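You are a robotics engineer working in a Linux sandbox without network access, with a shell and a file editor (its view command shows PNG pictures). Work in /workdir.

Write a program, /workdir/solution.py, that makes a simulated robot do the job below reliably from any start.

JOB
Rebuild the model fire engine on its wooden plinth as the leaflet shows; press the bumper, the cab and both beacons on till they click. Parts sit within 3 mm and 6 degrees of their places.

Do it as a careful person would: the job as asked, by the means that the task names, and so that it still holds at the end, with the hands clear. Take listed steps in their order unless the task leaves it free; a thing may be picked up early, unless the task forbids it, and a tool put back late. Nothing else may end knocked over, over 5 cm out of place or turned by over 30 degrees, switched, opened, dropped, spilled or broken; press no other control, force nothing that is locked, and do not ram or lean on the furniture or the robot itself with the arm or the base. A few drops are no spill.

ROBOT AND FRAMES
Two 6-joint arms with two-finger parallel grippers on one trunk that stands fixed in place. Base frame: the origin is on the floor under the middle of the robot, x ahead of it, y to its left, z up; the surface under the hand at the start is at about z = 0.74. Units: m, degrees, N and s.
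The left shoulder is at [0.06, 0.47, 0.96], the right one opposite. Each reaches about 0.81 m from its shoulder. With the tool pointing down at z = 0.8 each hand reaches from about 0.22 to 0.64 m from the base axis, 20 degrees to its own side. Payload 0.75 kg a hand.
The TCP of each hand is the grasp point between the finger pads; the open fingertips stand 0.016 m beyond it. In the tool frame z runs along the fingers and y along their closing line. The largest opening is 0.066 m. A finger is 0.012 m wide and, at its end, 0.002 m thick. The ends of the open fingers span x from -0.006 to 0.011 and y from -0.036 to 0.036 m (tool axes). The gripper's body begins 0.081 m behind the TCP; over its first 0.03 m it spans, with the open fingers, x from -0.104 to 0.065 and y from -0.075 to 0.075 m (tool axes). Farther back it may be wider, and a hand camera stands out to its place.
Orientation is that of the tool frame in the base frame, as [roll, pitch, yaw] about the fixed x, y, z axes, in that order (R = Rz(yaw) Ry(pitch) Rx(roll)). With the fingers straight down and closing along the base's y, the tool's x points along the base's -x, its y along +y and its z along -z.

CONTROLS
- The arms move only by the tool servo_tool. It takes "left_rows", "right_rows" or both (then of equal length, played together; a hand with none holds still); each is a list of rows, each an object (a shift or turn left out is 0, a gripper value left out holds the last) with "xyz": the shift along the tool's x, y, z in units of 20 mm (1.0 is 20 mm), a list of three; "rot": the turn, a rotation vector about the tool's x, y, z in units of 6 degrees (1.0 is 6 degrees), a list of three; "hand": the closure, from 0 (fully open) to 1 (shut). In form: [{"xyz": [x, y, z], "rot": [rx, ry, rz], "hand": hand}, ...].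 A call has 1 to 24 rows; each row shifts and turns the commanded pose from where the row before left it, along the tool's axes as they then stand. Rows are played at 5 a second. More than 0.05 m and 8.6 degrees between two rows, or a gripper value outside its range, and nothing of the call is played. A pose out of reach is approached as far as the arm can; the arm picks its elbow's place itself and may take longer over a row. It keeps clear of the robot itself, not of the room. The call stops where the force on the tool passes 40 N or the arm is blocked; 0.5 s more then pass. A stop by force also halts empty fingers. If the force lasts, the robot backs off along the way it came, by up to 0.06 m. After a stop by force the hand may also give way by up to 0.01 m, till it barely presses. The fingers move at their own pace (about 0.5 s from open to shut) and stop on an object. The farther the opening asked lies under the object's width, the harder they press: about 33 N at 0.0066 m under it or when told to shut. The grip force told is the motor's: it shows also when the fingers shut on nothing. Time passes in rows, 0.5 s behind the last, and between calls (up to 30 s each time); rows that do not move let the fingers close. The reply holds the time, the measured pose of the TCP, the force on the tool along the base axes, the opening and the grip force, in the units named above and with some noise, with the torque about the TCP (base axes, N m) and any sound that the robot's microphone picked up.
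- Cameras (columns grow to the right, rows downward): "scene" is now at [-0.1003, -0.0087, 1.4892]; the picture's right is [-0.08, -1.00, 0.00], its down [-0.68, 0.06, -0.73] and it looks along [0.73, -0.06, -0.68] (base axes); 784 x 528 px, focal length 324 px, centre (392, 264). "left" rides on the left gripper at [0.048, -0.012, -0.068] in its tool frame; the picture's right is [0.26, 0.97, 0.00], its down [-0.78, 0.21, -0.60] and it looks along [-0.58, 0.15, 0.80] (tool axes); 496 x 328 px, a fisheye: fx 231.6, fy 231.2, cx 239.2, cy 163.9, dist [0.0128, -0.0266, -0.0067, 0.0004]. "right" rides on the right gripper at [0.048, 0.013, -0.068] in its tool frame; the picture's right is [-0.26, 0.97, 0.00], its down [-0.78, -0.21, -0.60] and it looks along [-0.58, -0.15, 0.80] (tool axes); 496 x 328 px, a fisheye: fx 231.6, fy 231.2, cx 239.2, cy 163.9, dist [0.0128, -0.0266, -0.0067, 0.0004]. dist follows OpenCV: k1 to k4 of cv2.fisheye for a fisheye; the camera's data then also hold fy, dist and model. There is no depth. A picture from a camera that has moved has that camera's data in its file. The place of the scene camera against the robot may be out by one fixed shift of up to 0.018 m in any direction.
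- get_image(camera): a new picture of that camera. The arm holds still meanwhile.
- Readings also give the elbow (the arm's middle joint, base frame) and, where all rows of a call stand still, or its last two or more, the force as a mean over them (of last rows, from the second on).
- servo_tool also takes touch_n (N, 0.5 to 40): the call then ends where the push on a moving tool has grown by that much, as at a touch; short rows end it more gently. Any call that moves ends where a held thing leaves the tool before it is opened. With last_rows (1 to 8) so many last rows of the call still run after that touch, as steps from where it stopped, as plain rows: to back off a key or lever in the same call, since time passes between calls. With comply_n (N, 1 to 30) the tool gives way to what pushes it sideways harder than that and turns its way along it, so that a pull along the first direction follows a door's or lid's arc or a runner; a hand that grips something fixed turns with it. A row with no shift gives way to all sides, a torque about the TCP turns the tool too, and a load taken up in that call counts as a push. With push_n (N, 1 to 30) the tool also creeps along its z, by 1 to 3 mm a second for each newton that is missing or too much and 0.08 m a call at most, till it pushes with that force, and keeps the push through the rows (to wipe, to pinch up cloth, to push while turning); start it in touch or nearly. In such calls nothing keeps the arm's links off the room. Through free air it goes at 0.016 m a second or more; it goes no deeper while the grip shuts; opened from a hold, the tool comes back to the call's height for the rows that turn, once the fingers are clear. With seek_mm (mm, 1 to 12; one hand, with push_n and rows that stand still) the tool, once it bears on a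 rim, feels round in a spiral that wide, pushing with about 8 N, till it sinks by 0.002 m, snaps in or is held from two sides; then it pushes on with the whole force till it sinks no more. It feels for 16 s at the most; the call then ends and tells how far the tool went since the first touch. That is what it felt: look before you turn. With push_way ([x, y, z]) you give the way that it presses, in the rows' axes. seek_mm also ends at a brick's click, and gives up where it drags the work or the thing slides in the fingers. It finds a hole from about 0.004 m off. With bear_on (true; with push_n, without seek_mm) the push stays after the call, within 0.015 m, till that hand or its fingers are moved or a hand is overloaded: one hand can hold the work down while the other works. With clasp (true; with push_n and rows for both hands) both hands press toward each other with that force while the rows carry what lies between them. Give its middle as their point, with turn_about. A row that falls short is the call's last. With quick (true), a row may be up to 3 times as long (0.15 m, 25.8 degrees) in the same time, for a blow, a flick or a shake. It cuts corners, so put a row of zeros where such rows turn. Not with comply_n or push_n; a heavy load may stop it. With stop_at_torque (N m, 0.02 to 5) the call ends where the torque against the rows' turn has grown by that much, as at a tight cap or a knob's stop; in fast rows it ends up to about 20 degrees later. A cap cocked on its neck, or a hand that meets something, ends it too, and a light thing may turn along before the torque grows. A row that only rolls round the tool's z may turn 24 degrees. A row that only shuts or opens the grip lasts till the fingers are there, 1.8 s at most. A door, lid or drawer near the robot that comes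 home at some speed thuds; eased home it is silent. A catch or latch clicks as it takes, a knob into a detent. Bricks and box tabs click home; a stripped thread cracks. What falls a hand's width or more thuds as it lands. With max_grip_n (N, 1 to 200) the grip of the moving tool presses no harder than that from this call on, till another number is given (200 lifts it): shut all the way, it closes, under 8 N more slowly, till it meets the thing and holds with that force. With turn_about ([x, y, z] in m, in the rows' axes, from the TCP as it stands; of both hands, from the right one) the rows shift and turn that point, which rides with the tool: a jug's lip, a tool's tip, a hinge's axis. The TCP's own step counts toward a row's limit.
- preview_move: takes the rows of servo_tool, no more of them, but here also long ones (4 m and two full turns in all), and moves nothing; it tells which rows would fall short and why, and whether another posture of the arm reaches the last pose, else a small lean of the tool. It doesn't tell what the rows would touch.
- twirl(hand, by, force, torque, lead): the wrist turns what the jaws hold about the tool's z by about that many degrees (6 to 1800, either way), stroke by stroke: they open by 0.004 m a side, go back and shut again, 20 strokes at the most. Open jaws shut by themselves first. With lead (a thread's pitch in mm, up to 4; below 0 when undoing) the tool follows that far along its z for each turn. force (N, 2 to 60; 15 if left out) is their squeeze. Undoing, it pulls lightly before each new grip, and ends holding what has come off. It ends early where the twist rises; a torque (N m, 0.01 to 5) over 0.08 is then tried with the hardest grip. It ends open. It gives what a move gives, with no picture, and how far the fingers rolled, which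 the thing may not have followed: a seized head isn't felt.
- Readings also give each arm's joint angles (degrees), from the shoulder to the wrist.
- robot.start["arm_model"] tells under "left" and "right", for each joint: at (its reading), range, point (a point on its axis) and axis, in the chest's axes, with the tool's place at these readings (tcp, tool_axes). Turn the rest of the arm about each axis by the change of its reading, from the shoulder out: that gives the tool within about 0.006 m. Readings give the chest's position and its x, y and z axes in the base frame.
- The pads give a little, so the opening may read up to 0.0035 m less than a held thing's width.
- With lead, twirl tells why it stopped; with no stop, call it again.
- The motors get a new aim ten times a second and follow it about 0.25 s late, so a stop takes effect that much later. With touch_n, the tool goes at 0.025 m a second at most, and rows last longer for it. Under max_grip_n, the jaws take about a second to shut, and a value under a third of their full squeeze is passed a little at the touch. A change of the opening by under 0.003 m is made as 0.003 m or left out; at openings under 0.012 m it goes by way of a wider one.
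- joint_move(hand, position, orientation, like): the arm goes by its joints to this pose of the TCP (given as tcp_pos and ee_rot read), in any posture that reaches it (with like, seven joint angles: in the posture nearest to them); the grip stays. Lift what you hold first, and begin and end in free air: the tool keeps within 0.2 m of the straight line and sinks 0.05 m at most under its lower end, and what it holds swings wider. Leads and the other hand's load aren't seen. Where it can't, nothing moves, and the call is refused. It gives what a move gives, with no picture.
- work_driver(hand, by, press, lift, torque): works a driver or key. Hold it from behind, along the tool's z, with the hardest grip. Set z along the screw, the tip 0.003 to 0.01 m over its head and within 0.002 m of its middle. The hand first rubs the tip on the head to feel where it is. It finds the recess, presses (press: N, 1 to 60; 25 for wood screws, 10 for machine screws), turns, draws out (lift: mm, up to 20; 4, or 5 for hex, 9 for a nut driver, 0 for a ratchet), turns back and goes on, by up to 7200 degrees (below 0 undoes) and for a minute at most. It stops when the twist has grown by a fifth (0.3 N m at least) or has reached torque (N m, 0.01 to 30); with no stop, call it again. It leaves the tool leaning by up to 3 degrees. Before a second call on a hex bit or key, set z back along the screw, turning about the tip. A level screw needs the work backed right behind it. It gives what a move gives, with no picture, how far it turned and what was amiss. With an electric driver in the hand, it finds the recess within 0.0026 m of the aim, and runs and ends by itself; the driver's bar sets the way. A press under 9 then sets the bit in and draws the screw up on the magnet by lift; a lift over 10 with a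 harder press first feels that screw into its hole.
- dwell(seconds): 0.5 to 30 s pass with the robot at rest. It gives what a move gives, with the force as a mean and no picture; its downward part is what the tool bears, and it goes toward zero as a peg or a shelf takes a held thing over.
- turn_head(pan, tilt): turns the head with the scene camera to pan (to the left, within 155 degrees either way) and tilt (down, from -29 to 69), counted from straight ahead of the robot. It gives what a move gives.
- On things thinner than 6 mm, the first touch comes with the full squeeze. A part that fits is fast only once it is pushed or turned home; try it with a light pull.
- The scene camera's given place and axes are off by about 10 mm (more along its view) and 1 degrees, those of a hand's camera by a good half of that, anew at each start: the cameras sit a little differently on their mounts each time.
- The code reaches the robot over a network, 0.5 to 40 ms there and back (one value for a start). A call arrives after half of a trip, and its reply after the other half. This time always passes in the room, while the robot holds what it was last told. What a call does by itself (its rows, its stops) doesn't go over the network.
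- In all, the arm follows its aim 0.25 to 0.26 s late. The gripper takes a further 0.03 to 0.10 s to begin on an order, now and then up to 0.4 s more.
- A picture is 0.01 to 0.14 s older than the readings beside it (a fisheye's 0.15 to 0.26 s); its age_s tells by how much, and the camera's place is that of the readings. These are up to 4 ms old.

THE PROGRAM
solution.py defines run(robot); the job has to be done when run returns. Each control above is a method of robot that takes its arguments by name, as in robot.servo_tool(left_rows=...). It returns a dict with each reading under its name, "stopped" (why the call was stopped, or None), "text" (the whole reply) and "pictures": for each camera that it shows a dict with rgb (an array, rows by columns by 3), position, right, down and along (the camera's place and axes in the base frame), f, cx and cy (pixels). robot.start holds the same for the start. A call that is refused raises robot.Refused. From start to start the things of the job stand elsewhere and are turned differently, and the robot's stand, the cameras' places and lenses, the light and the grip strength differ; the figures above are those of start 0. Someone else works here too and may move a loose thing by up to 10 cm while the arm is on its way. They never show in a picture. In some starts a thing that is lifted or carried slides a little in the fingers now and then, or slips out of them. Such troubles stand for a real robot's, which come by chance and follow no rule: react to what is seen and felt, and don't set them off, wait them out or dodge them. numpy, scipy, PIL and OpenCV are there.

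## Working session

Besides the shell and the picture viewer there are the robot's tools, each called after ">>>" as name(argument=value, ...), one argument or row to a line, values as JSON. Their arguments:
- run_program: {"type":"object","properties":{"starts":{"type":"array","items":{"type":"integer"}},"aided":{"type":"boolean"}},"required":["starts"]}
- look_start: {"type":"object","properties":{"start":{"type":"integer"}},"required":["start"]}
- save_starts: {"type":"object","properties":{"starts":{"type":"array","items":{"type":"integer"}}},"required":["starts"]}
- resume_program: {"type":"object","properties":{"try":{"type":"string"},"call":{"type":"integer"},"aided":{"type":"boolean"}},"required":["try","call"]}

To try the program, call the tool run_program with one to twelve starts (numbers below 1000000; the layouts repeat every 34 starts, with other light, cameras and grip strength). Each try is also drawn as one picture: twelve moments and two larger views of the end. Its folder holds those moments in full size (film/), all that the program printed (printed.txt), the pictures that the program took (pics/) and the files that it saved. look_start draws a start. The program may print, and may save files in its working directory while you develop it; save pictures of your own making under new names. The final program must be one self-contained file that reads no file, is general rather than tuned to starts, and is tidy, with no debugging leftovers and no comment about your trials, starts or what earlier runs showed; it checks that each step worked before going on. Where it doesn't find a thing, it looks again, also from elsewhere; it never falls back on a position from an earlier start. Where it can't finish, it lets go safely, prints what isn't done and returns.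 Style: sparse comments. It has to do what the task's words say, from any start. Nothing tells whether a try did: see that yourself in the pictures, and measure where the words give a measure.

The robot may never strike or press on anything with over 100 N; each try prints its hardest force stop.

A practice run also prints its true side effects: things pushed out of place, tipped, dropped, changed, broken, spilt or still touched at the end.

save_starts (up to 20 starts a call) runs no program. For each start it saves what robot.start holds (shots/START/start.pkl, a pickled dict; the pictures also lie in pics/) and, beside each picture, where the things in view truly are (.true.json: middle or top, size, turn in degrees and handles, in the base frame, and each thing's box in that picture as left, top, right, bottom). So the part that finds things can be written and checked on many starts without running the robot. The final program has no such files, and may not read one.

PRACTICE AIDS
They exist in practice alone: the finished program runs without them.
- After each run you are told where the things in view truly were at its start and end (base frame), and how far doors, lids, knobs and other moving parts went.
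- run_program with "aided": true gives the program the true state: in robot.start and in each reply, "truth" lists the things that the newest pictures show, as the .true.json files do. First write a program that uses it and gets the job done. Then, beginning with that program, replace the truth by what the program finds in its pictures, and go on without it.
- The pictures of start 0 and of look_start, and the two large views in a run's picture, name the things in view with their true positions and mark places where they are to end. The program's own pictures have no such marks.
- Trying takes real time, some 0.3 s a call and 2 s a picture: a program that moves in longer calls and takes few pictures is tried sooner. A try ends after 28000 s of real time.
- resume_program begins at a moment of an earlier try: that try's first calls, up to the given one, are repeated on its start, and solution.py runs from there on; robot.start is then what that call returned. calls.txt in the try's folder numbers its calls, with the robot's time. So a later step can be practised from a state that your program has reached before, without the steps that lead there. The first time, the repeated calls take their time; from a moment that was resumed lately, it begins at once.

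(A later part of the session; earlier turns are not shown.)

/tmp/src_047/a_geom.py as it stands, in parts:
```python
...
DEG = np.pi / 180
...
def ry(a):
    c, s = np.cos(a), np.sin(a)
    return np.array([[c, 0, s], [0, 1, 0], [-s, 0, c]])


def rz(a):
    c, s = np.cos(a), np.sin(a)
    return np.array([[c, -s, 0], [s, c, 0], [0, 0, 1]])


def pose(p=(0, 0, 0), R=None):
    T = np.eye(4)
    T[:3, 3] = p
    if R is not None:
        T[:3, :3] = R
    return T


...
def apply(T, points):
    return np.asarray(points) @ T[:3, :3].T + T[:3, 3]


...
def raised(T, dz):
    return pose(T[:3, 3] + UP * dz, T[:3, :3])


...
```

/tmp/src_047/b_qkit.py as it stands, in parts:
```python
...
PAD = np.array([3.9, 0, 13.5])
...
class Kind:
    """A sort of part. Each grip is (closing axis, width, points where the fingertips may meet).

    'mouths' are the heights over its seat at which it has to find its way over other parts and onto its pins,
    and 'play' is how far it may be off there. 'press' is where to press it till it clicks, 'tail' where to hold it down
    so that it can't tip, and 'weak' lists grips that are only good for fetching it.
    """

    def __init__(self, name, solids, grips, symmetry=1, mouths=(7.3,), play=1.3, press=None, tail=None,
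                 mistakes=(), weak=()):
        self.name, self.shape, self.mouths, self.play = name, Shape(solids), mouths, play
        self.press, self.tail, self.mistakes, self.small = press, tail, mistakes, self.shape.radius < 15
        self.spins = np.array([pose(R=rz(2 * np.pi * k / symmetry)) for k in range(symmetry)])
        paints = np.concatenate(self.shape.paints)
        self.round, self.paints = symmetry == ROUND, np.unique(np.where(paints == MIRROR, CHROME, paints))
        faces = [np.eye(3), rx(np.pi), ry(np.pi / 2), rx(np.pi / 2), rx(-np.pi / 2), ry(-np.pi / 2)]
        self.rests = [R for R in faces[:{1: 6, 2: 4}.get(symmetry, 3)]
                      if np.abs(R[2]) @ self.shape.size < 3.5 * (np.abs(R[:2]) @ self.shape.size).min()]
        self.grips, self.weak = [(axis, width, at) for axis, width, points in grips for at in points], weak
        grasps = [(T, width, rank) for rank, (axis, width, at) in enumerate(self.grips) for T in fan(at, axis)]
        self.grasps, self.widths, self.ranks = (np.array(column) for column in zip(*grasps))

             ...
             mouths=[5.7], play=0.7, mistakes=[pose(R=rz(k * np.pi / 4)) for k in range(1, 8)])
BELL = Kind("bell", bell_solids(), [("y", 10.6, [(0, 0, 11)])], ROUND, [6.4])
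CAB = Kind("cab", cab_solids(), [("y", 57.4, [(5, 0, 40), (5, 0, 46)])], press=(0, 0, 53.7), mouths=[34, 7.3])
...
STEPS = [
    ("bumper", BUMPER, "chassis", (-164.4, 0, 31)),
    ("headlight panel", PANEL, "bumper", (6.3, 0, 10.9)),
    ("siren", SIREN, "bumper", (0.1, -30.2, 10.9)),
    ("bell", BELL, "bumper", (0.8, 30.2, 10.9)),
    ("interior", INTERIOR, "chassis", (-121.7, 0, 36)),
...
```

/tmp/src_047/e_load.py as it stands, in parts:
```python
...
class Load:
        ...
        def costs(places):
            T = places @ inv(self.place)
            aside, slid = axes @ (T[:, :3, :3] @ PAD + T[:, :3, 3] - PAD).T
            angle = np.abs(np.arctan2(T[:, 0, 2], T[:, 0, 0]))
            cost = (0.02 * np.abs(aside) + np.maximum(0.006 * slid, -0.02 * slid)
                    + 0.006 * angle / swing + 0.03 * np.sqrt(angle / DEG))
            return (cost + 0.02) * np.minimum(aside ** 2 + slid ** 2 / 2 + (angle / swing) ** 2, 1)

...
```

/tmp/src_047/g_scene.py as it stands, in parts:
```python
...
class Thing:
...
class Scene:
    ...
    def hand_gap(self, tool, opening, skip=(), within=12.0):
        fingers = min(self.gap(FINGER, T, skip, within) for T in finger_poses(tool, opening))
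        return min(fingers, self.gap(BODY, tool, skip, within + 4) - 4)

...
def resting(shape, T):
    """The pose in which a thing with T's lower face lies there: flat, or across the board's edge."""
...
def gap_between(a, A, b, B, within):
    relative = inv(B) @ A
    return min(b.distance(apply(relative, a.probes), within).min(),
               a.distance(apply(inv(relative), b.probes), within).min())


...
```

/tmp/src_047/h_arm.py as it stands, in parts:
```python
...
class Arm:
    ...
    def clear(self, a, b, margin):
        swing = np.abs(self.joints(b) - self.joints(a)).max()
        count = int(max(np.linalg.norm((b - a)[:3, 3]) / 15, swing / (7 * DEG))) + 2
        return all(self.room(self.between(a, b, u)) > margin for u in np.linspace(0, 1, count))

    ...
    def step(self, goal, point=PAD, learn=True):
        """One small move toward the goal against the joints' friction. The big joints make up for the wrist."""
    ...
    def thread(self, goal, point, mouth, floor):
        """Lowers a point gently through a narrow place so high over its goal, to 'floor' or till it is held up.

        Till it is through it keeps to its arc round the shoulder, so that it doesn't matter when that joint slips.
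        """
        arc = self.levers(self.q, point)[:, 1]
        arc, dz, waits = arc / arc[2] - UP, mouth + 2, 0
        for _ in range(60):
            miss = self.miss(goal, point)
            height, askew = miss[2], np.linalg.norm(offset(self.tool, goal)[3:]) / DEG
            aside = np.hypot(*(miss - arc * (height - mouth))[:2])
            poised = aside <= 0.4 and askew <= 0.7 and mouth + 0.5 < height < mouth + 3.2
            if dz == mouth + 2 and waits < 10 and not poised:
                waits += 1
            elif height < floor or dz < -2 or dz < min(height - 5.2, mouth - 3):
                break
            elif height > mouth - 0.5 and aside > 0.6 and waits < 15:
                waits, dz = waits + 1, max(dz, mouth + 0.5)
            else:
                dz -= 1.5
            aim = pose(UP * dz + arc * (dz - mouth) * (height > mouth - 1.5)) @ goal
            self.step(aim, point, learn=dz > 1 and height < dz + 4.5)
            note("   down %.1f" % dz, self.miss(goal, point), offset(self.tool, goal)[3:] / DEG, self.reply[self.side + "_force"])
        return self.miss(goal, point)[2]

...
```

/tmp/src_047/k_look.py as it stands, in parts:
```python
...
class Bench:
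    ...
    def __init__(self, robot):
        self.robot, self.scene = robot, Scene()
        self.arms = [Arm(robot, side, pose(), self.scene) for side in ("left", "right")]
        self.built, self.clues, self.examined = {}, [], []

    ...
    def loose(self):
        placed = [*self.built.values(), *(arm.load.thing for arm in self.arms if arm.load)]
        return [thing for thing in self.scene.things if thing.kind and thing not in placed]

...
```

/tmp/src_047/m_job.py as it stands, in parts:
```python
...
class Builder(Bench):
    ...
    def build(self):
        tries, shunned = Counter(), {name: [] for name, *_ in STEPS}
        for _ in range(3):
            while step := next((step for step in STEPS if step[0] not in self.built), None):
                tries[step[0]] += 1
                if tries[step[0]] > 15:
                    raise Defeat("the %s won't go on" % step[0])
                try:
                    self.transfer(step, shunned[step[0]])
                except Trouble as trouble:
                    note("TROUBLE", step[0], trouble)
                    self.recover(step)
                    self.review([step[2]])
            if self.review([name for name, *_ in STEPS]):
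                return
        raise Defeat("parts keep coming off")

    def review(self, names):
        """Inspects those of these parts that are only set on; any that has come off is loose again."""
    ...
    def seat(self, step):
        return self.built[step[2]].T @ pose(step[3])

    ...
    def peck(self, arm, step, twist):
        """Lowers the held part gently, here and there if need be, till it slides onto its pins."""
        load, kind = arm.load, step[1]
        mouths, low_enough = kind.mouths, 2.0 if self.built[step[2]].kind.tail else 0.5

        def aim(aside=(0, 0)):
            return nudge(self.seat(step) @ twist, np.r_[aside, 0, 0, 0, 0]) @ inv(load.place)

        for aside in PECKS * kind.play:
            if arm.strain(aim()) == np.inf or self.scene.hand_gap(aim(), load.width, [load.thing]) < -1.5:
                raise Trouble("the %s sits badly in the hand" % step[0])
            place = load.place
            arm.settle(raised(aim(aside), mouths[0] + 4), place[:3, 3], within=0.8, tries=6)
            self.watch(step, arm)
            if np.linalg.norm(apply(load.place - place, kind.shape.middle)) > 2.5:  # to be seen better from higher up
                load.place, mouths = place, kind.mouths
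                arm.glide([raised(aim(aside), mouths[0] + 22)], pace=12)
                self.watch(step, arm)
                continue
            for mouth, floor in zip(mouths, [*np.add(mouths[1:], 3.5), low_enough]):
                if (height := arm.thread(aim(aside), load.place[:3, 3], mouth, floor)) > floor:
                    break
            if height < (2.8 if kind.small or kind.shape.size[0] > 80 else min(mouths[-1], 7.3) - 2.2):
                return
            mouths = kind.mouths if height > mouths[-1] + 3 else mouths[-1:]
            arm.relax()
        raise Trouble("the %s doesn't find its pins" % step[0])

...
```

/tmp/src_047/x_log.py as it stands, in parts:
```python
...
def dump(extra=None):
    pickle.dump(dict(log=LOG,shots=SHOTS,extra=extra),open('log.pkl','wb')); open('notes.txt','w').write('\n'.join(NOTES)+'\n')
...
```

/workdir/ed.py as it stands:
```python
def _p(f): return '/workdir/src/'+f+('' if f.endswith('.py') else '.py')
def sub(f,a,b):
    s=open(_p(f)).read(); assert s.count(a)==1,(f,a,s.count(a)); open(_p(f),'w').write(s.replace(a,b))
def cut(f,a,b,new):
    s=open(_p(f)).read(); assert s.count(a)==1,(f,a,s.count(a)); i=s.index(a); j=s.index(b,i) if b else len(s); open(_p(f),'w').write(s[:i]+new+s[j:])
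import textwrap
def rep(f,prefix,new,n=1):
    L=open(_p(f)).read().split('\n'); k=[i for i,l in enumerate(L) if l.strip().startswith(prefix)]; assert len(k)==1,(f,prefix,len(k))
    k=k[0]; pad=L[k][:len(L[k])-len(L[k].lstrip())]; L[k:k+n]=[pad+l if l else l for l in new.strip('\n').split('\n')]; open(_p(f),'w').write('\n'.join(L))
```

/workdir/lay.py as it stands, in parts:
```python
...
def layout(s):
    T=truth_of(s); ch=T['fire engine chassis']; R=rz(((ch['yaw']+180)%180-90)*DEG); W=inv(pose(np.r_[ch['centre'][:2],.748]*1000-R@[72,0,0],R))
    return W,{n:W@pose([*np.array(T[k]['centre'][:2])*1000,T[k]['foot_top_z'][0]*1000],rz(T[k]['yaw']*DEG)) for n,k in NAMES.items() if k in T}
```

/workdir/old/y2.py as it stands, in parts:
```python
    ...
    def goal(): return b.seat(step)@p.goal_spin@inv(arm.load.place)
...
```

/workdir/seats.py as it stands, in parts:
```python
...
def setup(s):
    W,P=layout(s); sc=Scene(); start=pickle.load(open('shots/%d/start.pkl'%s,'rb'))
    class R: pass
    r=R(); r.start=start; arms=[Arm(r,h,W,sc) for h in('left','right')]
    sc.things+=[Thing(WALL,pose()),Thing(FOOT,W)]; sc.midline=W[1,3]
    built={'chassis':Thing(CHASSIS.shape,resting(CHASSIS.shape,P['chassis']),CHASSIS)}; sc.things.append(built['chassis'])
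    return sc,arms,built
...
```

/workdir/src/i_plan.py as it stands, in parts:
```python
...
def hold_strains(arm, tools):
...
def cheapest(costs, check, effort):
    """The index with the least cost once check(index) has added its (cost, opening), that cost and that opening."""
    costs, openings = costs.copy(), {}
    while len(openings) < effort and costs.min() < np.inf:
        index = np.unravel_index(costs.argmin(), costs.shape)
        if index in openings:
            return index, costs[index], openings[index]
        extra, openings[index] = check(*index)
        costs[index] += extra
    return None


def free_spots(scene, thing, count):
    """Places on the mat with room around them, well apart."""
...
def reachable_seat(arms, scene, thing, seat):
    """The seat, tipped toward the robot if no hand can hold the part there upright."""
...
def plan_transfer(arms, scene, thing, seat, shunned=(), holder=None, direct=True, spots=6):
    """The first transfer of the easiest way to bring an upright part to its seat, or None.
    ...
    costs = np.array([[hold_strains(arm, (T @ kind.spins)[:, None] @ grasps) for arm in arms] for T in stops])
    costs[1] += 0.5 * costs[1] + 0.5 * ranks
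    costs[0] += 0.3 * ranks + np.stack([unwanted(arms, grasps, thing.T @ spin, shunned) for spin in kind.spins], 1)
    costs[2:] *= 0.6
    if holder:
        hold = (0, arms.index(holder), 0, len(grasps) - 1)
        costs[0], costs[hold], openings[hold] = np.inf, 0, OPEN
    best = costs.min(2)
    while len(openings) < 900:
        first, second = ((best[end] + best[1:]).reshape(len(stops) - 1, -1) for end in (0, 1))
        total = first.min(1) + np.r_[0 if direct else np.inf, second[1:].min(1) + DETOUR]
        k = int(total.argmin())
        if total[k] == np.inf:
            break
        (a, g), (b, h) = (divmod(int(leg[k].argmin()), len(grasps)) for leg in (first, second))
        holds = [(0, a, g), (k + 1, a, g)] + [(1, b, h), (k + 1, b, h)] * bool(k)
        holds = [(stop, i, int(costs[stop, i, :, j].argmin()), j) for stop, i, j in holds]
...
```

```bash
cd /workdir && sed -n 118,140p src/b_qkit.py && cat > /tmp/e10.py <<'E'
from ed import *
sub('b_qkit.py','''    so that it can't tip, and 'weak' lists grips that are only good for fetching it.
''','''    so that it can't tip, and 'weak' lists grips that are only good for fetching it. 'edges' are how far off the pads'
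    middle it may be held, to keep the fingers off its neighbours.
''')
sub('b_qkit.py','mistakes=(), weak=()):','mistakes=(), weak=(), edges=()):')
sub('b_qkit.py','''        self.grasps, self.widths, self.ranks =''','''        grasps += [(T @ pose((edge, 0, 0)), width, rank + edge) for T, width, rank in grasps for edge in edges]
        self.grasps, self.widths, self.ranks =''')
sub('b_qkit.py','ROUND, [6.4])','ROUND, [6.4], edges=[1.3, 2.6])')
sub('h_arm.py','''            poised = aside <= 0.4''','''            dz = min(dz, height) if height < mouth - 3 else dz
            poised = aside <= 0.4''')
sub('m_job.py','''                if tries[step[0]] > 15:''','''                if tries[step[0]] > 25:''')
sub('m_job.py','''                    self.review([step[2]])
''','''                    self.jostled.add(step[2])
                self.review(self.jostled)
                self.jostled.clear()
''')
sub('m_job.py','''            mouths = kind.mouths if height''','''            self.jostled |= {name for name, other in self.built.items()
                             if gap_between(kind.shape, self.seat(step), other.shape, other.T, 10) < 8}
            mouths = kind.mouths if height''')
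sub('k_look.py','self.built, self.clues, self.examined = {}, [], []','self.built, self.jostled, self.clues, self.examined = {}, set(), [], []')
E
./py /tmp/e10.py && time ./py seats.py /tmp/seats1.pkl; ./py - <<'E'
import pickle
b=pickle.load(open('/tmp/seats1.pkl','rb'))
for s,y in enumerate(b): print(s,*y[3][1:],end=' | ')
E
```

```text
    return walls


ROUND = 24
PAD = np.array([3.9, 0, 13.5])
FAN = np.array([pose(R=ry(a) @ rz(b)) @ pose(-PAD) for a in np.arange(0, 360, 7.5) * DEG for b in (0, np.pi)])


def fan(at, axis):
    """The tool poses, from all round, whose jaws close on this point along this axis."""
    y, x = np.eye(3)["xy".index(axis)], np.eye(3)["yx".index(axis)]
    return pose(at, np.stack([x, y, np.cross(x, y)], 1)) @ FAN


def upper_side(T):
    """The axis of a thing at T that points up most nearly."""
    return np.sign(T[2, :3]) * np.eye(3)[np.abs(T[2, :3]).argmax()]


class Kind:
    """A sort of part. Each grip is (closing axis, width, points where the fingertips may meet).

    'mouths' are the heights over its seat at which it has to find its way over other parts and onto its pins,
bumper 1 L 5.5 3.6 1.6 1.2 23 0| 25 L 5.3 3.4 1.6 1.2 23 0| 28 L 8.6 5.5 1.3 0.8 30 0
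headlight panel 
siren 
bell 1 None| 4 None| 9 None| 23 None| 25 None| 28 None
interior 1 L 8.9 7.4 2.5 0.7 30 0| 9 L 4.0 2.8 3.0 1.0 23 0| 11 L 2.6 1.7 3.3 1.3 23 0
cab 
left beacon 
right beacon 
engine cover 1 R 14.1 14.1 5 5 46 8| 9 R 11.5 11.5 4.0 3.9 45 4
cradle 
ladder 
locker 
turret 
main boom 
basket boom 
basket 
0 L 2.5 1.9 1.8 2.6 15 0 | 1 None | 2 L 2.2 1.6 1.8 2.6 15 0 | 3 L 1.1 1.1 3.4 3.9 7 0 | 4 None | 5 R 0.0 0.0 3.1 3.4 0 0 | 6 L 2.2 1.6 1.8 2.6 15 0 | 7 L 2.0 1.4 1.8 2.6 15 0 | 8 L 2.3 1.7 1.8 2.6 15 0 | 9 None | 10 L 1.6 1.5 2.3 2.7 11 4 | 11 L 3.5 2.9 1.8 2.6 15 0 | 12 L 1.3 0.7 1.8 2.6 15 0 | 13 L 2.0 1.4 1.8 2.6 15 0 | 14 L 1.6 1.0 1.8 2.6 15 0 | 15 L 1.2 1.2 3.4 3.9 7 0 | 16 L 2.4 1.8 1.8 2.6 15 0 | 17 L 1.7 1.1 1.8 2.6 15 0 | 18 L 1.8 1.2 1.8 2.6 15 0 | 19 L 1.4 1.4 3.4 3.9 8 0 | 20 L 1.6 1.0 1.8 2.6 15 0 | 21 L 1.6 1.5 2.3 2.7 11 4 | 22 L 1.6 1.0 1.8 2.6 15 0 | 23 None | 24 L 2.2 1.6 1.8 2.6 15 0 | 25 None | 26 L 1.3 0.7 1.8 2.6 15 0 | 27 L 2.2 1.6 1.8 2.6 15 0 | 28 None | 29 L 2.2 1.6 1.8 2.6 15 0 | 30 L 2.2 1.6 1.8 2.6 15 0 | 31 L 2.2 1.6 1.8 2.6 15 0 | 32 L 2.3 1.7 1.8 2.6 15 0 | 33 L 2.2 1.6 1.8 2.6 15 0 | 
real	1m47.172s
user	3m21.603s
sys	0m0.539s
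```

```bash
cd /workdir && cat > /tmp/e11.py <<'E'
from ed import *
sub('b_qkit.py',"""'edges' are how far off the pads'
    middle it may be held, to keep the fingers off its neighbours.""","""'edges' are how far off the pads'
    middle it may also be held, to keep the fingers off its neighbours.""")
sub('b_qkit.py','edges=[1.3, 2.6])','edges=[2.4])')
sub('b_qkit.py','rank + edge)','rank + 2)')
sub('i_plan.py','''    while len(openings) < effort and costs.min() < np.inf:
        index = np.unravel_index(costs.argmin(), costs.shape)
        if index in openings:
            return index, costs[index], openings[index]
''','''    while costs.min() < np.inf:
        index = np.unravel_index(costs.argmin(), costs.shape) if len(openings) < effort else min(
            openings, key=lambda checked: costs[checked])
        if index in openings:
            return (index, costs[index], openings[index]) if costs[index] < np.inf else None
''')
sub('i_plan.py','while len(openings) < 900:','while len(openings) < 2500:')
E
./py /tmp/e11.py; cat > plans.py <<'E'
# every step of every layout by plan_transfer, with the true places
from seats import *
import seats
def plans(s):
    sc,arms,built=setup(s); W,P=layout(s); out=[]; loose={}
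    for name,kind,*_ in STEPS:
        if name in P: loose[name]=Thing(kind.shape,resting(kind.shape,P[name]),kind); sc.things.append(loose[name])
    for name,kind,carrier,at in STEPS:
        if name not in loose:
            t=loose[name]=Thing(kind.shape,pose(),kind); t.T=pose(free_spots(sc,t,1)[0]*[1,1,0]); sc.things.append(t)
        thing=loose[name]; seat=built[carrier].T@pose(at); t0=time.process_time()
        if len(sys.argv)<3 or name in sys.argv[2:]:
            T=reachable_seat(arms,sc,thing,seat); legs=''; row=None
            for _ in range(4):
                n0=N[0]; p=T is not None and plan_transfer(arms,sc,thing,T)
                if not p:
                    legs+='?'; thing.T=pose(free_spots(sc,thing,2)[1]*[1,1,0]); continue
                legs+=p.arm.side[0]; 
                if p.final:
                    tool=p.goal@p.grasp; thing.T=p.goal
                    row=(name,legs,round(p.cost,1),N[0]-n0,*[round(float(min(sc.hand_gap(raised(tool,dz),p.width+e,[thing],5) for dz in (0,4,8))),1) for e in (0,5)],round(np.arccos(-tool[2,2])/DEG),round(np.arccos(T[2,2])/DEG),round(float(apply(p.grasp,PAD)[2]),1),round(time.process_time()-t0)); break
                thing.T=p.goal
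            out.append(row or (name,legs))
        thing.T=seat; built[name]=thing
    return out
N=[0]; _bo=best_opening
import dev
def counted(*a): N[0]+=1; return _bo(*a)
dev.best_opening=counted
if __name__=='__main__':
    from multiprocessing import Pool
    with Pool(2) as p: res=p.map(plans,range(34),1)
    pickle.dump(res,open(sys.argv[1],'wb'))
    for i in range(len(res[0])):
        print(res[0][i][0],'| '.join('%d %s'%(s,' '.join(map(str,r[i][1:]))) for s,r in enumerate(res) if len(sys.argv)>2 or len(r[i])<3 or '?' in r[i][1] or min(r[i][4:6])<1.4 or r[i][3]>600))
E
time ./py plans.py /tmp/p1.pkl bell
```

```text
bell 0 l 2.8 108 1.8 2.6 15 0 11.0 3| 1 l 16.9 295 -0.0 2.2 38 0 11.0 4| 2 l 2.4 92 1.8 2.6 15 0 11.0 3| 3 l 1.1 63 3.4 3.9 7 0 11.0 2| 4 l 11.5 354 0.4 2.4 23 0 11.0 6| 5 r 0.0 5 3.1 3.4 0 0 11.0 0| 6 l 2.4 92 1.8 2.6 15 0 11.0 2| 7 l 2.3 98 1.8 2.6 15 0 11.0 3| 8 l 2.6 116 1.8 2.6 15 0 11.0 3| 9 l 14.7 326 -0.0 2.2 38 0 11.0 8| 10 l 2.3 112 1.8 2.6 15 0 11.0 3| 11 l 5.3 200 1.8 2.6 15 0 11.0 4| 12 l 1.4 61 3.4 3.9 7 0 11.0 3| 13 l 2.2 82 1.8 2.6 15 0 11.0 2| 14 l 1.9 78 1.8 2.6 15 0 11.0 3| 15 l 1.4 63 3.4 3.9 7 0 11.0 2| 16 l 2.7 100 1.8 2.6 15 0 11.0 4| 17 l 2.3 66 1.8 2.6 15 0 11.0 2| 18 l 2.1 96 1.8 2.6 15 0 11.0 3| 19 l 1.4 67 3.4 3.9 8 0 11.0 3| 20 l 1.9 72 1.8 2.6 15 0 11.0 3| 21 l 2.3 98 1.8 2.6 15 0 11.0 4| 22 l 2.1 68 1.8 2.6 15 0 11.0 2| 23 l 16.5 312 0.1 2.4 30 0 12.2 6| 24 l 2.4 98 1.8 2.6 15 0 11.0 3| 25 lr 12.9 586 0.4 1.8 30 0 11.0 11| 26 l 1.4 63 3.4 3.9 8 0 11.0 3| 27 rl 2.4 158 1.8 2.6 15 0 11.0 5| 28 r 18.9 414 -0.1 2.2 45 0 11.0 4| 29 l 2.4 92 1.8 2.6 15 0 11.0 3| 30 l 2.4 92 1.8 2.6 15 0 11.0 3| 31 rl 2.4 136 1.8 2.6 15 0 11.0 4| 32 l 2.5 96 1.8 2.6 15 0 11.0 2| 33 l 2.4 98 1.8 2.6 15 0 11.0 3
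real	1m4.999s
user	2m3.658s
sys	0m0.620s
```

```bash
cd /workdir && cat > /tmp/g2.py <<'E'
from seats import *
sc,arms,built=setup(int(sys.argv[1]))
for name,kind,carrier,at in STEPS[:3]:
    built[name]=Thing(kind.shape,built[carrier].T@pose(at),kind); sc.things.append(built[name])
seat=built['bumper'].T@pose(STEPS[3][3]); thing=Thing(BELL.shape,seat,BELL)
for z,sh in ((11,0),(11,2.4),(12.5,0)):
  print('z',z,'shift',sh,' rows: lean; columns: azimuth of the tool z in the bumper frame (90 = outward)')
  az=np.arange(-15,136,15); print('   ',' '.join('%14d'%a for a in az))
  for lean in (7.5,15,22.5,30,37.5,45):
    row=[]
    for a in az:
        tool=seat@pose((0,0,z),rz(a*DEG)@ry(np.pi-lean*DEG))@pose(-PAD)
        if tool[2,0]<0: tool=seat@pose((0,0,z),rz(a*DEG)@ry(np.pi-lean*DEG)@rz(np.pi))@pose(-PAD)
        tool=tool@pose((sh,0,0))
        g=[min(sc.hand_gap(raised(tool,dz),10.6+e,[thing],5) for dz in (0,4,8)) for e in (0,5)]
        st=[hold_strains(arm,tool[None])[0] for arm in arms]
        row.append('%4.1f/%4.1f %s%3.0f'%(*g,'LR'[int(np.argmin(st))],min(min(st),99)))
    print('%3d'%lean,' '.join(row))
E
./py /tmp/g2.py 25; ./py /tmp/g2.py 1
```

```text
z 11 shift 0  rows: lean; columns: azimuth of the tool z in the bumper frame (90 = outward)
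               -15              0             15             30             45             60             75             90            105            120            135
  7 -1.8/-1.7 L 99 -1.3/-2.1 L 99 -1.4/-2.4 L 99 -2.2/-2.6 L 99 -2.3/-2.7 L 99 -2.4/-2.5 L 99 -1.9/-2.7 L 99 -0.2/-0.2 L 99  1.4/ 2.4 L 99  1.2/ 2.8 L 99 -0.9/ 0.2 L 99
 15 -0.7/-1.5 L 99 -1.1/-2.2 L 99 -1.4/-2.3 L 99 -2.3/-2.8 L 99 -2.4/-2.7 L 99 -3.4/-2.7 L 99 -2.1/-2.9 L 99 -1.8/-0.6 L 99  0.1/ 2.2 L 99  0.7/ 2.1 L 99 -1.6/-0.5 L 99
 22 -0.1/-1.0 L 99 -0.9/-2.2 L 99 -1.3/-2.4 L  3 -2.4/-2.9 L  2 -2.7/-2.9 L 99 -3.2/-2.9 L  3 -2.4/-3.1 L  3 -2.9/-0.8 L 99  0.0/ 2.2 L 99 -0.1/ 1.3 L 99 -2.9/-1.7 L 99
 30  0.5/-0.7 L 99 -0.6/-2.0 L  4 -1.2/-2.1 L  2 -2.4/-2.9 L  1 -2.9/-3.2 L 99 -3.0/-3.1 L  2 -2.6/-3.9 L  2 -2.9/-0.8 L  3 -0.0/ 2.1 R  4 -1.1/ 0.4 R  3 -3.5/-2.9 L 99
 37  1.0/-0.5 L 99 -0.2/-1.3 L  3 -1.0/-2.2 L  2 -2.3/-2.9 L  2 -3.0/-3.4 L 99 -3.5/-3.6 L  2 -2.7/-3.8 L  2 -3.1/-0.8 L  2 -0.0/ 2.2 R  3 -2.2/-1.0 R  2 -3.6/-3.9 L 99
 45  1.3/-0.4 L 99  0.4/-1.1 L  3 -0.7/-1.9 L  2 -2.2/-2.8 L  3 -3.0/-3.5 L 99 -4.3/-4.1 L 99 -2.7/-4.1 L  2 -3.1/-0.8 L  2 -0.1/ 2.2 R  3 -3.5/-2.4 R  3 -3.7/-4.0 L 99
z 11 shift 2.4  rows: lean; columns: azimuth of the tool z in the bumper frame (90 = outward)
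               -15              0             15             30             45             60             75             90            105            120            135
  7 -1.9/-3.2 L 99 -1.3/-2.1 L 99 -1.4/-2.4 L 99 -2.2/-2.6 L 99 -1.9/-3.2 L 99 -1.7/-2.3 L 99 -0.4/-0.4 L 99  2.1/ 2.1 L 99  3.4/ 3.9 L 99  2.2/ 3.7 L 99  0.2/ 1.8 L 99
 15 -1.6/-2.7 L 99 -1.1/-2.2 L 99 -1.4/-2.3 L 99 -2.3/-2.8 L 99 -2.3/-3.1 L 99 -2.1/-2.5 L 99 -1.6/-1.9 L 99  0.4/ 0.4 L 99  1.8/ 2.6 L 99  1.6/ 3.0 L 99 -0.7/ 0.9 L 99
 22 -1.2/-2.1 L 99 -0.9/-2.2 L 99 -1.3/-2.4 L  3 -2.4/-2.9 L  2 -2.7/-2.8 L 99 -2.8/-2.6 L  3 -2.4/-2.9 L  3 -1.3/-0.4 L 99  0.3/ 2.6 L 99  1.0/ 2.3 L 99 -1.5/-0.4 L 99
 30 -0.7/-1.7 L 99 -0.6/-2.3 L  4 -1.2/-2.4 L  2 -2.4/-2.9 L  1 -2.9/-2.8 L 99 -4.0/-2.6 L  2 -2.6/-3.2 L  2 -2.8/-0.6 L  3  0.1/ 2.4 R  5  0.0/ 1.4 R  3 -2.4/-1.5 L 99
 37 -0.2/-1.5 L 99 -0.3/-2.1 L  3 -1.0/-2.2 L  2 -2.3/-2.9 L  2 -3.0/-3.4 L 99 -3.7/-2.6 L  2 -2.7/-4.0 L  2 -2.9/-0.6 L  2  0.1/ 2.5 R  3 -1.0/ 0.3 R  2 -3.5/-2.8 L 99
 45  0.3/-0.9 L 99  0.1/-2.0 L  3 -0.7/-2.2 L  2 -2.2/-2.8 L  3 -3.0/-3.5 L 99 -3.7/-3.1 L 99 -2.7/-3.9 L  2 -3.0/-0.6 L  3  0.1/ 2.4 R  3 -2.4/-1.3 R  3 -3.7/-4.0 L 99
z 12.5 shift 0  rows: lean; columns: azimuth of the tool z in the bumper frame (90 = outward)
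               -15              0             15             30             45             60             75             90            105            120            135
  7 -1.3/-1.6 L 99 -0.7/-2.3 L 99 -0.8/-2.4 L 99 -1.6/-2.3 L 99 -2.5/-2.1 L 99 -2.4/-2.5 L 99 -1.2/-2.0 L 99  0.5/ 0.5 L 99  2.1/ 2.4 L 99  1.7/ 3.3 L 99 -0.4/ 0.7 L 99
 15 -0.8/-1.3 L 99 -0.5/-2.3 L 99 -0.8/-2.2 L 99 -1.7/-2.3 L 99 -2.4/-2.2 L 99 -2.8/-2.7 L 99 -2.1/-2.4 L 99 -1.0/-0.6 L 99  0.8/ 2.3 L 99  1.2/ 2.8 L 99 -1.5/-0.1 L 99
 22 -0.1/-1.1 L 99 -0.3/-2.2 L 99 -0.8/-2.2 L  3 -1.8/-2.4 L  2 -2.4/-2.5 L 99 -3.2/-2.9 L  3 -2.0/-2.7 L  3 -2.6/-0.8 L 99 -0.0/ 2.2 L 99  0.2/ 2.0 L 99 -1.9/-1.1 L 99
 30  0.6/-0.8 L 99 -0.1/-1.9 L  4 -0.7/-2.3 L  2 -1.8/-2.4 L  1 -2.4/-2.7 L 99 -3.0/-3.1 L  2 -2.3/-3.2 L  2 -2.9/-0.8 L  3 -0.1/ 2.2 R  4 -0.7/ 1.0 R  3 -3.2/-2.0 L 99
 37  1.0/-0.6 L 99  0.2/-1.3 L  3 -0.5/-2.3 L  2 -1.8/-2.5 L  2 -2.5/-2.9 L 99 -3.1/-3.5 L  2 -2.2/-3.8 L  2 -3.1/-0.8 L  2 -0.1/ 2.2 R  3 -1.8/-0.4 R  2 -3.6/-3.0 L 99
 45  1.3/-0.4 L 99  0.5/-1.1 L  3 -0.3/-2.2 L  2 -1.7/-2.4 L  3 -2.6/-3.1 L 99 -3.9/-4.0 L 99 -2.2/-3.7 L  2 -3.1/-0.9 L  2 -0.0/ 2.2 R  3 -2.8/-1.8 R  3 -3.7/-4.0 L 99
z 11 shift 0  rows: lean; columns: azimuth of the tool z in the bumper frame (90 = outward)
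               -15              0             15             30             45             60             75             90            105            120            135
  7 -1.8/-1.7 L 99 -1.3/-2.1 L 99 -1.4/-2.4 L 99 -2.2/-2.6 L 99 -2.3/-2.7 L 99 -2.4/-2.5 L 99 -1.9/-2.7 L 99 -0.2/-0.2 L 99  1.4/ 2.4 L 99  1.2/ 2.8 L 99 -0.9/ 0.2 L 99
 15 -0.7/-1.5 L 99 -1.1/-2.2 L 99 -1.4/-2.3 L 99 -2.3/-2.8 L 99 -2.4/-2.7 L 99 -3.4/-2.7 L 99 -2.1/-2.9 L 99 -1.8/-0.6 L 99  0.1/ 2.2 L 99  0.7/ 2.1 L 99 -1.6/-0.5 L 99
 22 -0.1/-1.0 L 99 -0.9/-2.2 L 99 -1.3/-2.4 L 99 -2.4/-2.9 L 99 -2.7/-2.9 L  4 -3.2/-2.9 L 99 -2.4/-3.1 L  4 -2.9/-0.8 L 99  0.0/ 2.2 L 99 -0.1/ 1.3 L 99 -2.9/-1.7 L 99
 30  0.5/-0.7 L 99 -0.6/-2.0 L 99 -1.2/-2.1 L  5 -2.4/-2.9 L  2 -2.9/-3.2 L  2 -3.0/-3.1 L 99 -2.6/-3.9 L  2 -2.9/-0.8 L  3 -0.0/ 2.1 L 99 -1.1/ 0.4 L 99 -3.5/-2.9 L 99
 37  1.0/-0.5 L 99 -0.2/-1.3 L 99 -1.0/-2.2 L  3 -2.3/-2.9 L  2 -3.0/-3.4 L  2 -3.5/-3.6 L 99 -2.7/-3.8 L  2 -3.1/-0.8 L  2 -0.0/ 2.2 L  5 -2.2/-1.0 L 99 -3.6/-3.9 L 99
 45  1.3/-0.4 L 99  0.4/-1.1 L 99 -0.7/-1.9 L  3 -2.2/-2.8 L  2 -3.0/-3.5 L 99 -4.3/-4.1 L 99 -2.7/-4.1 L  3 -3.1/-0.8 L  2 -0.1/ 2.2 L  4 -3.5/-2.4 L 99 -3.7/-4.0 L 99
z 11 shift 2.4  rows: lean; columns: azimuth of the tool z in the bumper frame (90 = outward)
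               -15              0             15             30             45             60             75             90            105            120            135
  7 -1.9/-3.2 L 99 -1.3/-2.1 L 99 -1.4/-2.4 L 99 -2.2/-2.6 L 99 -1.9/-3.2 L 99 -1.7/-2.3 L 99 -0.4/-0.4 L 99  2.1/ 2.1 L 99  3.4/ 3.9 L 99  2.2/ 3.7 L 99  0.2/ 1.8 L 99
 15 -1.6/-2.7 L 99 -1.1/-2.2 L 99 -1.4/-2.3 L 99 -2.3/-2.8 L 99 -2.3/-3.1 L 99 -2.1/-2.5 L 99 -1.6/-1.9 L 99  0.4/ 0.4 L 99  1.8/ 2.6 L 99  1.6/ 3.0 L 99 -0.7/ 0.9 L 99
 22 -1.2/-2.1 L 99 -0.9/-2.2 L 99 -1.3/-2.4 L 99 -2.4/-2.9 L 99 -2.7/-2.8 L 99 -2.8/-2.6 L 99 -2.4/-2.9 L  4 -1.3/-0.4 L 99  0.3/ 2.6 L 99  1.0/ 2.3 L 99 -1.5/-0.4 L 99
 30 -0.7/-1.7 L 99 -0.6/-2.3 L 99 -1.2/-2.4 L  5 -2.4/-2.9 L  2 -2.9/-2.8 L  2 -4.0/-2.6 L 99 -2.6/-3.2 L  2 -2.8/-0.6 L  3  0.1/ 2.4 L 99  0.0/ 1.4 L 99 -2.4/-1.5 L 99
 37 -0.2/-1.5 L 99 -0.3/-2.1 L 99 -1.0/-2.2 L  3 -2.3/-2.9 L  2 -3.0/-3.4 L  2 -3.7/-2.6 L 99 -2.7/-4.0 L  2 -2.9/-0.6 L  2  0.1/ 2.5 L  5 -1.0/ 0.3 L 99 -3.5/-2.8 L 99
 45  0.3/-0.9 L 99  0.1/-2.0 L 99 -0.7/-2.2 L  3 -2.2/-2.8 L  2 -3.0/-3.5 L 99 -3.7/-3.1 L 99 -2.7/-3.9 L  3 -3.0/-0.6 L  2  0.1/ 2.4 L  4 -2.4/-1.3 L 99 -3.7/-4.0 L 99
z 12.5 shift 0  rows: lean; columns: azimuth of the tool z in the bumper frame (90 = outward)
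               -15              0             15             30             45             60             75             90            105            120            135
  7 -1.3/-1.6 L 99 -0.7/-2.3 L 99 -0.8/-2.4 L 99 -1.6/-2.3 L 99 -2.5/-2.1 L 99 -2.4/-2.5 L 99 -1.2/-2.0 L 99  0.5/ 0.5 L 99  2.1/ 2.4 L 99  1.7/ 3.3 L 99 -0.4/ 0.7 L 99
 15 -0.8/-1.3 L 99 -0.5/-2.3 L 99 -0.8/-2.2 L 99 -1.7/-2.3 L 99 -2.4/-2.2 L 99 -2.8/-2.7 L 99 -2.1/-2.4 L 99 -1.0/-0.6 L 99  0.8/ 2.3 L 99  1.2/ 2.8 L 99 -1.5/-0.1 L 99
 22 -0.1/-1.1 L 99 -0.3/-2.2 L 99 -0.8/-2.2 L 99 -1.8/-2.4 L 99 -2.4/-2.5 L 99 -3.2/-2.9 L 99 -2.0/-2.7 L  4 -2.6/-0.8 L 99 -0.0/ 2.2 L 99  0.2/ 2.0 L 99 -1.9/-1.1 L 99
 30  0.6/-0.8 L 99 -0.1/-1.9 L 99 -0.7/-2.3 L  5 -1.8/-2.4 L  2 -2.4/-2.7 L  2 -3.0/-3.1 L 99 -2.3/-3.2 L  2 -2.9/-0.8 L  3 -0.1/ 2.2 L 99 -0.7/ 1.0 L 99 -3.2/-2.0 L 99
 37  1.0/-0.6 L 99  0.2/-1.3 L 99 -0.5/-2.3 L  3 -1.8/-2.5 L  2 -2.5/-2.9 L  2 -3.1/-3.5 L 99 -2.2/-3.8 L  2 -3.1/-0.8 L  2 -0.1/ 2.2 L  5 -1.8/-0.4 L 99 -3.6/-3.0 L 99
 45  1.3/-0.4 L 99  0.5/-1.1 L 99 -0.3/-2.2 L  3 -1.7/-2.4 L  2 -2.6/-3.1 L 99 -3.9/-4.0 L 99 -2.2/-3.7 L  3 -3.1/-0.9 L  2 -0.0/ 2.2 L  4 -2.8/-1.8 L 99 -3.7/-4.0 L 99
```

```bash
cd /workdir && sed -i 's/az=np.arange(-15,136,15)/az=np.arange(102,121,2)/; s/for z,sh in ((11,0),(11,2.4),(12.5,0))/for z,sh in ((11,0),(11,2.4),(12,2.4))/; s/for lean in (7.5,15,22.5,30,37.5,45)/for lean in (15,22.5,30,37.5,45)/' /tmp/g2.py; ./py /tmp/g2.py 25; ./py /tmp/g2.py 1 | head -7;  ./py /tmp/g2.py 28 | head -7; ./py /tmp/g2.py 9 | head -7
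```

```text
z 11 shift 0  rows: lean; columns: azimuth of the tool z in the bumper frame (90 = outward)
               102            104            106            108            110            112            114            116            118            120
 15 -0.4/ 1.6 L 99 -0.1/ 2.1 L 99  0.3/ 2.4 L 99  0.8/ 2.9 L 99  1.2/ 3.4 L 99  1.6/ 3.7 L 99  1.9/ 3.5 L 99  1.4/ 3.1 L 99  0.9/ 2.5 L 99  0.7/ 2.1 L 99
 22 -0.6/ 1.6 L 99 -0.1/ 2.0 L 99  0.2/ 2.5 L 99  0.6/ 2.9 L 99  1.1/ 3.3 L 99  1.5/ 3.4 L 99  1.3/ 3.1 L 99  0.7/ 2.4 L 99  0.2/ 1.8 L 99 -0.1/ 1.3 L 99
 30 -0.7/ 1.5 L 99 -0.2/ 2.0 R  5  0.2/ 2.4 R  4  0.5/ 2.8 R  4  1.0/ 3.2 R  4  0.7/ 2.5 R  3  0.4/ 1.8 R  3 -0.0/ 1.5 R  3 -0.7/ 1.0 R  3 -1.1/ 0.4 R  3
 37 -0.7/ 1.6 R  3 -0.3/ 1.9 R  3  0.2/ 2.4 R  3  0.5/ 2.8 R  3  0.4/ 2.1 R  2 -0.1/ 1.5 R  2 -0.7/ 0.7 R  2 -1.3/ 0.1 R  2 -1.7/-0.4 R  2 -2.2/-1.0 R  2
 45 -0.8/ 1.6 R  3 -0.3/ 2.1 R  3  0.1/ 2.3 R  3 -0.1/ 1.5 R  3 -0.8/ 0.8 R  2 -1.5/-0.2 R  2 -2.2/-0.7 R  2 -2.6/-1.5 R  2 -3.2/-1.9 R  3 -3.5/-2.4 R  3
z 11 shift 2.4  rows: lean; columns: azimuth of the tool z in the bumper frame (90 = outward)
               102            104            106            108            110            112            114            116            118            120
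 15  1.6/ 1.9 L 99  1.8/ 2.4 L 99  1.9/ 2.8 L 99  2.2/ 3.3 L 99  2.6/ 3.6 L 99  2.8/ 4.1 L 99  2.7/ 4.3 L 99  2.2/ 3.9 L 99  1.8/ 3.4 L 99  1.6/ 3.0 L 99
 22 -0.0/ 1.9 L 99  0.2/ 2.4 L 99  0.4/ 2.6 L 99  0.9/ 3.1 L 99  1.4/ 3.5 L 99  1.8/ 4.0 L 99  2.0/ 3.8 L 99  1.5/ 3.2 L 99  1.2/ 2.7 L 99  1.0/ 2.3 L 99
 30 -0.5/ 1.8 L 99 -0.1/ 2.2 R  5  0.4/ 2.6 R  5  0.9/ 3.0 R  4  1.2/ 3.5 R  4  1.6/ 3.2 R  4  1.4/ 2.8 R  3  0.9/ 2.6 R  3  0.3/ 2.0 R  3  0.0/ 1.4 R  3
 37 -0.6/ 1.8 R  3 -0.1/ 2.2 R  3  0.3/ 2.5 R  3  0.8/ 3.0 R  3  1.1/ 2.9 R  3  0.8/ 2.2 R  2  0.2/ 1.9 R  2 -0.1/ 1.2 R  2 -0.8/ 0.7 R  2 -1.0/ 0.3 R  2
 45 -0.6/ 1.7 R  3 -0.2/ 2.2 R  3  0.3/ 2.6 R  3  0.8/ 2.4 R  3  0.0/ 1.4 R  3 -0.6/ 1.0 R  2 -1.1/ 0.3 R  2 -1.5/-0.2 R  2 -1.9/-0.7 R  3 -2.4/-1.3 R  3
z 12 shift 2.4  rows: lean; columns: azimuth of the tool z in the bumper frame (90 = outward)
               102            104            106            108            110            112            114            116            118            120
 15  2.2/ 2.4 L 99  2.3/ 2.6 L 99  2.5/ 2.8 L 99  2.6/ 3.2 L 99  2.7/ 3.6 L 99  3.0/ 4.1 L 99  2.6/ 4.3 L 99  2.4/ 3.9 L 99  2.3/ 3.7 L 99  2.2/ 3.6 L 99
 22  0.6/ 1.8 L 99  0.8/ 2.3 L 99  1.0/ 2.7 L 99  1.2/ 3.2 L 99  1.3/ 3.6 L 99  1.7/ 3.9 L 99  2.1/ 3.7 L 99  2.0/ 3.3 L 99  1.8/ 3.1 L 99  1.4/ 2.9 L 99
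 30 -0.4/ 1.8 L 99 -0.1/ 2.2 R  5  0.3/ 2.6 R  5  0.8/ 3.1 R  4  1.3/ 3.5 R  4  1.7/ 3.7 R  4  1.3/ 3.1 R  3  1.1/ 2.5 R  3  0.8/ 2.1 R  3  0.3/ 1.9 R  3
 37 -0.5/ 1.7 R  3 -0.1/ 2.2 R  3  0.3/ 2.6 R  3  0.7/ 3.1 R  3  1.2/ 3.2 R  3  1.0/ 2.6 R  2  0.6/ 1.9 R  2  0.1/ 1.7 R  2 -0.3/ 1.2 R  2 -0.8/ 0.5 R  2
 45 -0.6/ 1.7 R  3 -0.1/ 2.1 R  3  0.2/ 2.5 R  3  0.7/ 2.5 R  3  0.4/ 1.9 R  3 -0.2/ 1.4 R  2 -0.5/ 0.7 R  2 -1.2/ 0.3 R  2 -1.4/-0.4 R  3 -2.0/-0.7 R  3
z 11 shift 0  rows: lean; columns: azimuth of the tool z in the bumper frame (90 = outward)
               102            104            106            108            110            112            114            116            118            120
 15 -0.4/ 1.6 L 99 -0.1/ 2.1 L 99  0.3/ 2.4 L 99  0.8/ 2.9 L 99  1.2/ 3.4 L 99  1.6/ 3.7 L 99  1.9/ 3.5 L 99  1.4/ 3.1 L 99  0.9/ 2.5 L 99  0.7/ 2.1 L 99
 22 -0.6/ 1.6 L 99 -0.1/ 2.0 L 99  0.2/ 2.5 L 99  0.6/ 2.9 L 99  1.1/ 3.3 L 99  1.5/ 3.4 L 99  1.3/ 3.1 L 99  0.7/ 2.4 L 99  0.2/ 1.8 L 99 -0.1/ 1.3 L 99
 30 -0.7/ 1.5 L 99 -0.2/ 2.0 L 99  0.2/ 2.4 L 99  0.5/ 2.8 L 99  1.0/ 3.2 L 99  0.7/ 2.5 L 99  0.4/ 1.8 L 99 -0.0/ 1.5 L 99 -0.7/ 1.0 L 99 -1.1/ 0.4 L 99
 37 -0.7/ 1.6 L  4 -0.3/ 1.9 L  4  0.2/ 2.4 L  5  0.5/ 2.8 L  6  0.4/ 2.1 L 99 -0.1/ 1.5 L 99 -0.7/ 0.7 L 99 -1.3/ 0.1 L 99 -1.7/-0.4 L 99 -2.2/-1.0 L 99
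 45 -0.8/ 1.6 L  3 -0.3/ 2.1 L  4  0.1/ 2.3 L  4 -0.1/ 1.5 L  5 -0.8/ 0.8 L  6 -1.5/-0.2 L 99 -2.2/-0.7 L 99 -2.6/-1.5 L 99 -3.2/-1.9 L 99 -3.5/-2.4 L 99
z 11 shift 0  rows: lean; columns: azimuth of the tool z in the bumper frame (90 = outward)
               102            104            106            108            110            112            114            116            118            120
 15 -0.4/ 1.6 L 99 -0.1/ 2.1 L 99  0.3/ 2.4 L 99  0.8/ 2.9 L 99  1.2/ 3.4 L 99  1.6/ 3.7 L 99  1.9/ 3.5 L 99  1.4/ 3.1 L 99  0.9/ 2.5 L 99  0.7/ 2.1 L 99
 22 -0.6/ 1.6 L 99 -0.1/ 2.0 L 99  0.2/ 2.5 L 99  0.6/ 2.9 L 99  1.1/ 3.3 L 99  1.5/ 3.4 L 99  1.3/ 3.1 L 99  0.7/ 2.4 L 99  0.2/ 1.8 L 99 -0.1/ 1.3 L 99
 30 -0.7/ 1.5 L 99 -0.2/ 2.0 L 99  0.2/ 2.4 L 99  0.5/ 2.8 L 99  1.0/ 3.2 L 99  0.7/ 2.5 L 99  0.4/ 1.8 L 99 -0.0/ 1.5 L 99 -0.7/ 1.0 L 99 -1.1/ 0.4 L 99
 37 -0.7/ 1.6 L 99 -0.3/ 1.9 L 99  0.2/ 2.4 L 99  0.5/ 2.8 L 99  0.4/ 2.1 L 99 -0.1/ 1.5 L 99 -0.7/ 0.7 R  6 -1.3/ 0.1 R  5 -1.7/-0.4 R  5 -2.2/-1.0 R  5
 45 -0.8/ 1.6 L 99 -0.3/ 2.1 R  6  0.1/ 2.3 R  5 -0.1/ 1.5 R  5 -0.8/ 0.8 R  4 -1.5/-0.2 R  4 -2.2/-0.7 R  4 -2.6/-1.5 R  4 -3.2/-1.9 R  4 -3.5/-2.4 R  3
z 11 shift 0  rows: lean; columns: azimuth of the tool z in the bumper frame (90 = outward)
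               102            104            106            108            110            112            114            116            118            120
 15 -0.4/ 1.6 L 99 -0.1/ 2.1 L 99  0.3/ 2.4 L 99  0.8/ 2.9 L 99  1.2/ 3.4 L 99  1.6/ 3.7 L 99  1.9/ 3.5 L 99  1.4/ 3.1 L 99  0.9/ 2.5 L 99  0.7/ 2.1 L 99
 22 -0.6/ 1.6 L  2 -0.1/ 2.0 L  3  0.2/ 2.5 L  3  0.6/ 2.9 L  3  1.1/ 3.3 L  4  1.5/ 3.4 L  5  1.3/ 3.1 L 99  0.7/ 2.4 L 99  0.2/ 1.8 L 99 -0.1/ 1.3 L 99
 30 -0.7/ 1.5 L  2 -0.2/ 2.0 L  2  0.2/ 2.4 L  2  0.5/ 2.8 L  2  1.0/ 3.2 L  3  0.7/ 2.5 L  3  0.4/ 1.8 L  3 -0.0/ 1.5 L  4 -0.7/ 1.0 L  5 -1.1/ 0.4 L 99
 37 -0.7/ 1.6 L  2 -0.3/ 1.9 L  2  0.2/ 2.4 L  2  0.5/ 2.8 L  2  0.4/ 2.1 L  2 -0.1/ 1.5 L  3 -0.7/ 0.7 L  3 -1.3/ 0.1 L  3 -1.7/-0.4 L  4 -2.2/-1.0 L  5
 45 -0.8/ 1.6 L  2 -0.3/ 2.1 L  2  0.1/ 2.3 L  2 -0.1/ 1.5 L  3 -0.8/ 0.8 L  3 -1.5/-0.2 L  3 -2.2/-0.7 L  3 -2.6/-1.5 L  4 -3.2/-1.9 L  4 -3.5/-2.4 L  5
```

```bash
cd /workdir && cat > /tmp/e12.py <<'E'
from ed import *
sub('b_qkit.py',"""'edges' are how far off the pads'
    middle it may also be held, to keep the fingers off its neighbours.""","""Where its neighbours leave little room,
    'skews' adds grasps that are turned by so many degrees and lie so far off the pads' middle.""")
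sub('b_qkit.py','edges=[2.4])','skews=[(4.5, 0), (6, 2.4)])')
sub('b_qkit.py','edges=()','skews=()')
sub('b_qkit.py',"""        grasps += [(T @ pose((edge, 0, 0)), width, rank + 2) for T, width, rank in grasps for edge in edges]
""","""        grasps += [(pose(R=rz(yaw * DEG)) @ T @ pose((off, 0, 0)), width, rank + off / 2)
                   for T, width, rank in grasps for yaw, off in skews]
""")
E
./py /tmp/e12.py; time ./py plans.py /tmp/p1.pkl bell
```

```text
bell 0 l 2.5 183 2.6 3.5 15 0 11.0 4| 1 l 16.9 441 -0.0 2.2 38 0 11.0 8| 2 l 2.1 157 2.6 3.5 15 0 11.0 3| 3 l 1.0 107 2.6 3.5 15 0 11.0 3| 4 l 8.2 450 1.4 3.5 30 0 12.2 7| 5 r 0.0 9 3.1 3.9 0 0 11.0 0| 6 l 2.1 157 2.6 3.5 15 0 11.0 3| 7 l 2.0 177 2.6 3.5 15 0 11.0 5| 8 l 2.3 201 2.6 3.5 15 0 11.0 4| 9 l 10.3 290 1.2 2.5 38 0 12.5 7| 10 l 2.0 203 2.6 3.5 15 0 11.0 5| 11 l 5.3 369 2.6 3.5 15 0 11.0 8| 12 l 1.1 101 2.6 3.5 15 0 11.0 3| 13 l 1.9 125 2.6 3.5 15 0 11.0 4| 14 l 1.5 93 2.6 3.5 15 0 11.0 3| 15 l 1.1 69 2.6 3.5 15 0 11.0 2| 16 l 2.4 171 2.6 3.5 15 0 11.0 3| 17 l 1.9 127 2.6 3.5 15 0 11.0 4| 18 l 1.7 143 2.6 3.5 15 0 11.0 3| 19 l 1.3 119 2.6 3.5 15 0 11.0 2| 20 l 1.5 91 2.6 3.5 15 0 11.0 2| 21 l 2.0 155 2.6 3.5 15 0 11.0 3| 22 l 1.8 65 2.6 3.5 15 0 11.0 2| 23 l 11.7 169 1.4 3.5 30 0 12.2 3| 24 l 2.1 179 2.6 3.5 15 0 11.0 3| 25 lr 8.4 558 1.2 2.5 38 0 12.5 9| 26 l 1.2 109 2.6 3.5 15 0 11.0 2| 27 rl 2.1 273 2.6 3.5 15 0 11.0 6| 28 r 18.9 591 -0.1 2.2 45 0 11.0 5| 29 l 2.1 167 2.6 3.5 15 0 11.0 4| 30 l 2.1 149 2.6 3.5 15 0 11.0 3| 31 rl 2.1 243 2.6 3.5 15 0 11.0 6| 32 l 2.2 163 2.6 3.5 15 0 11.0 3| 33 l 2.1 179 2.6 3.5 15 0 11.0 5
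real	1m15.892s
user	2m24.408s
sys	0m0.542s
```

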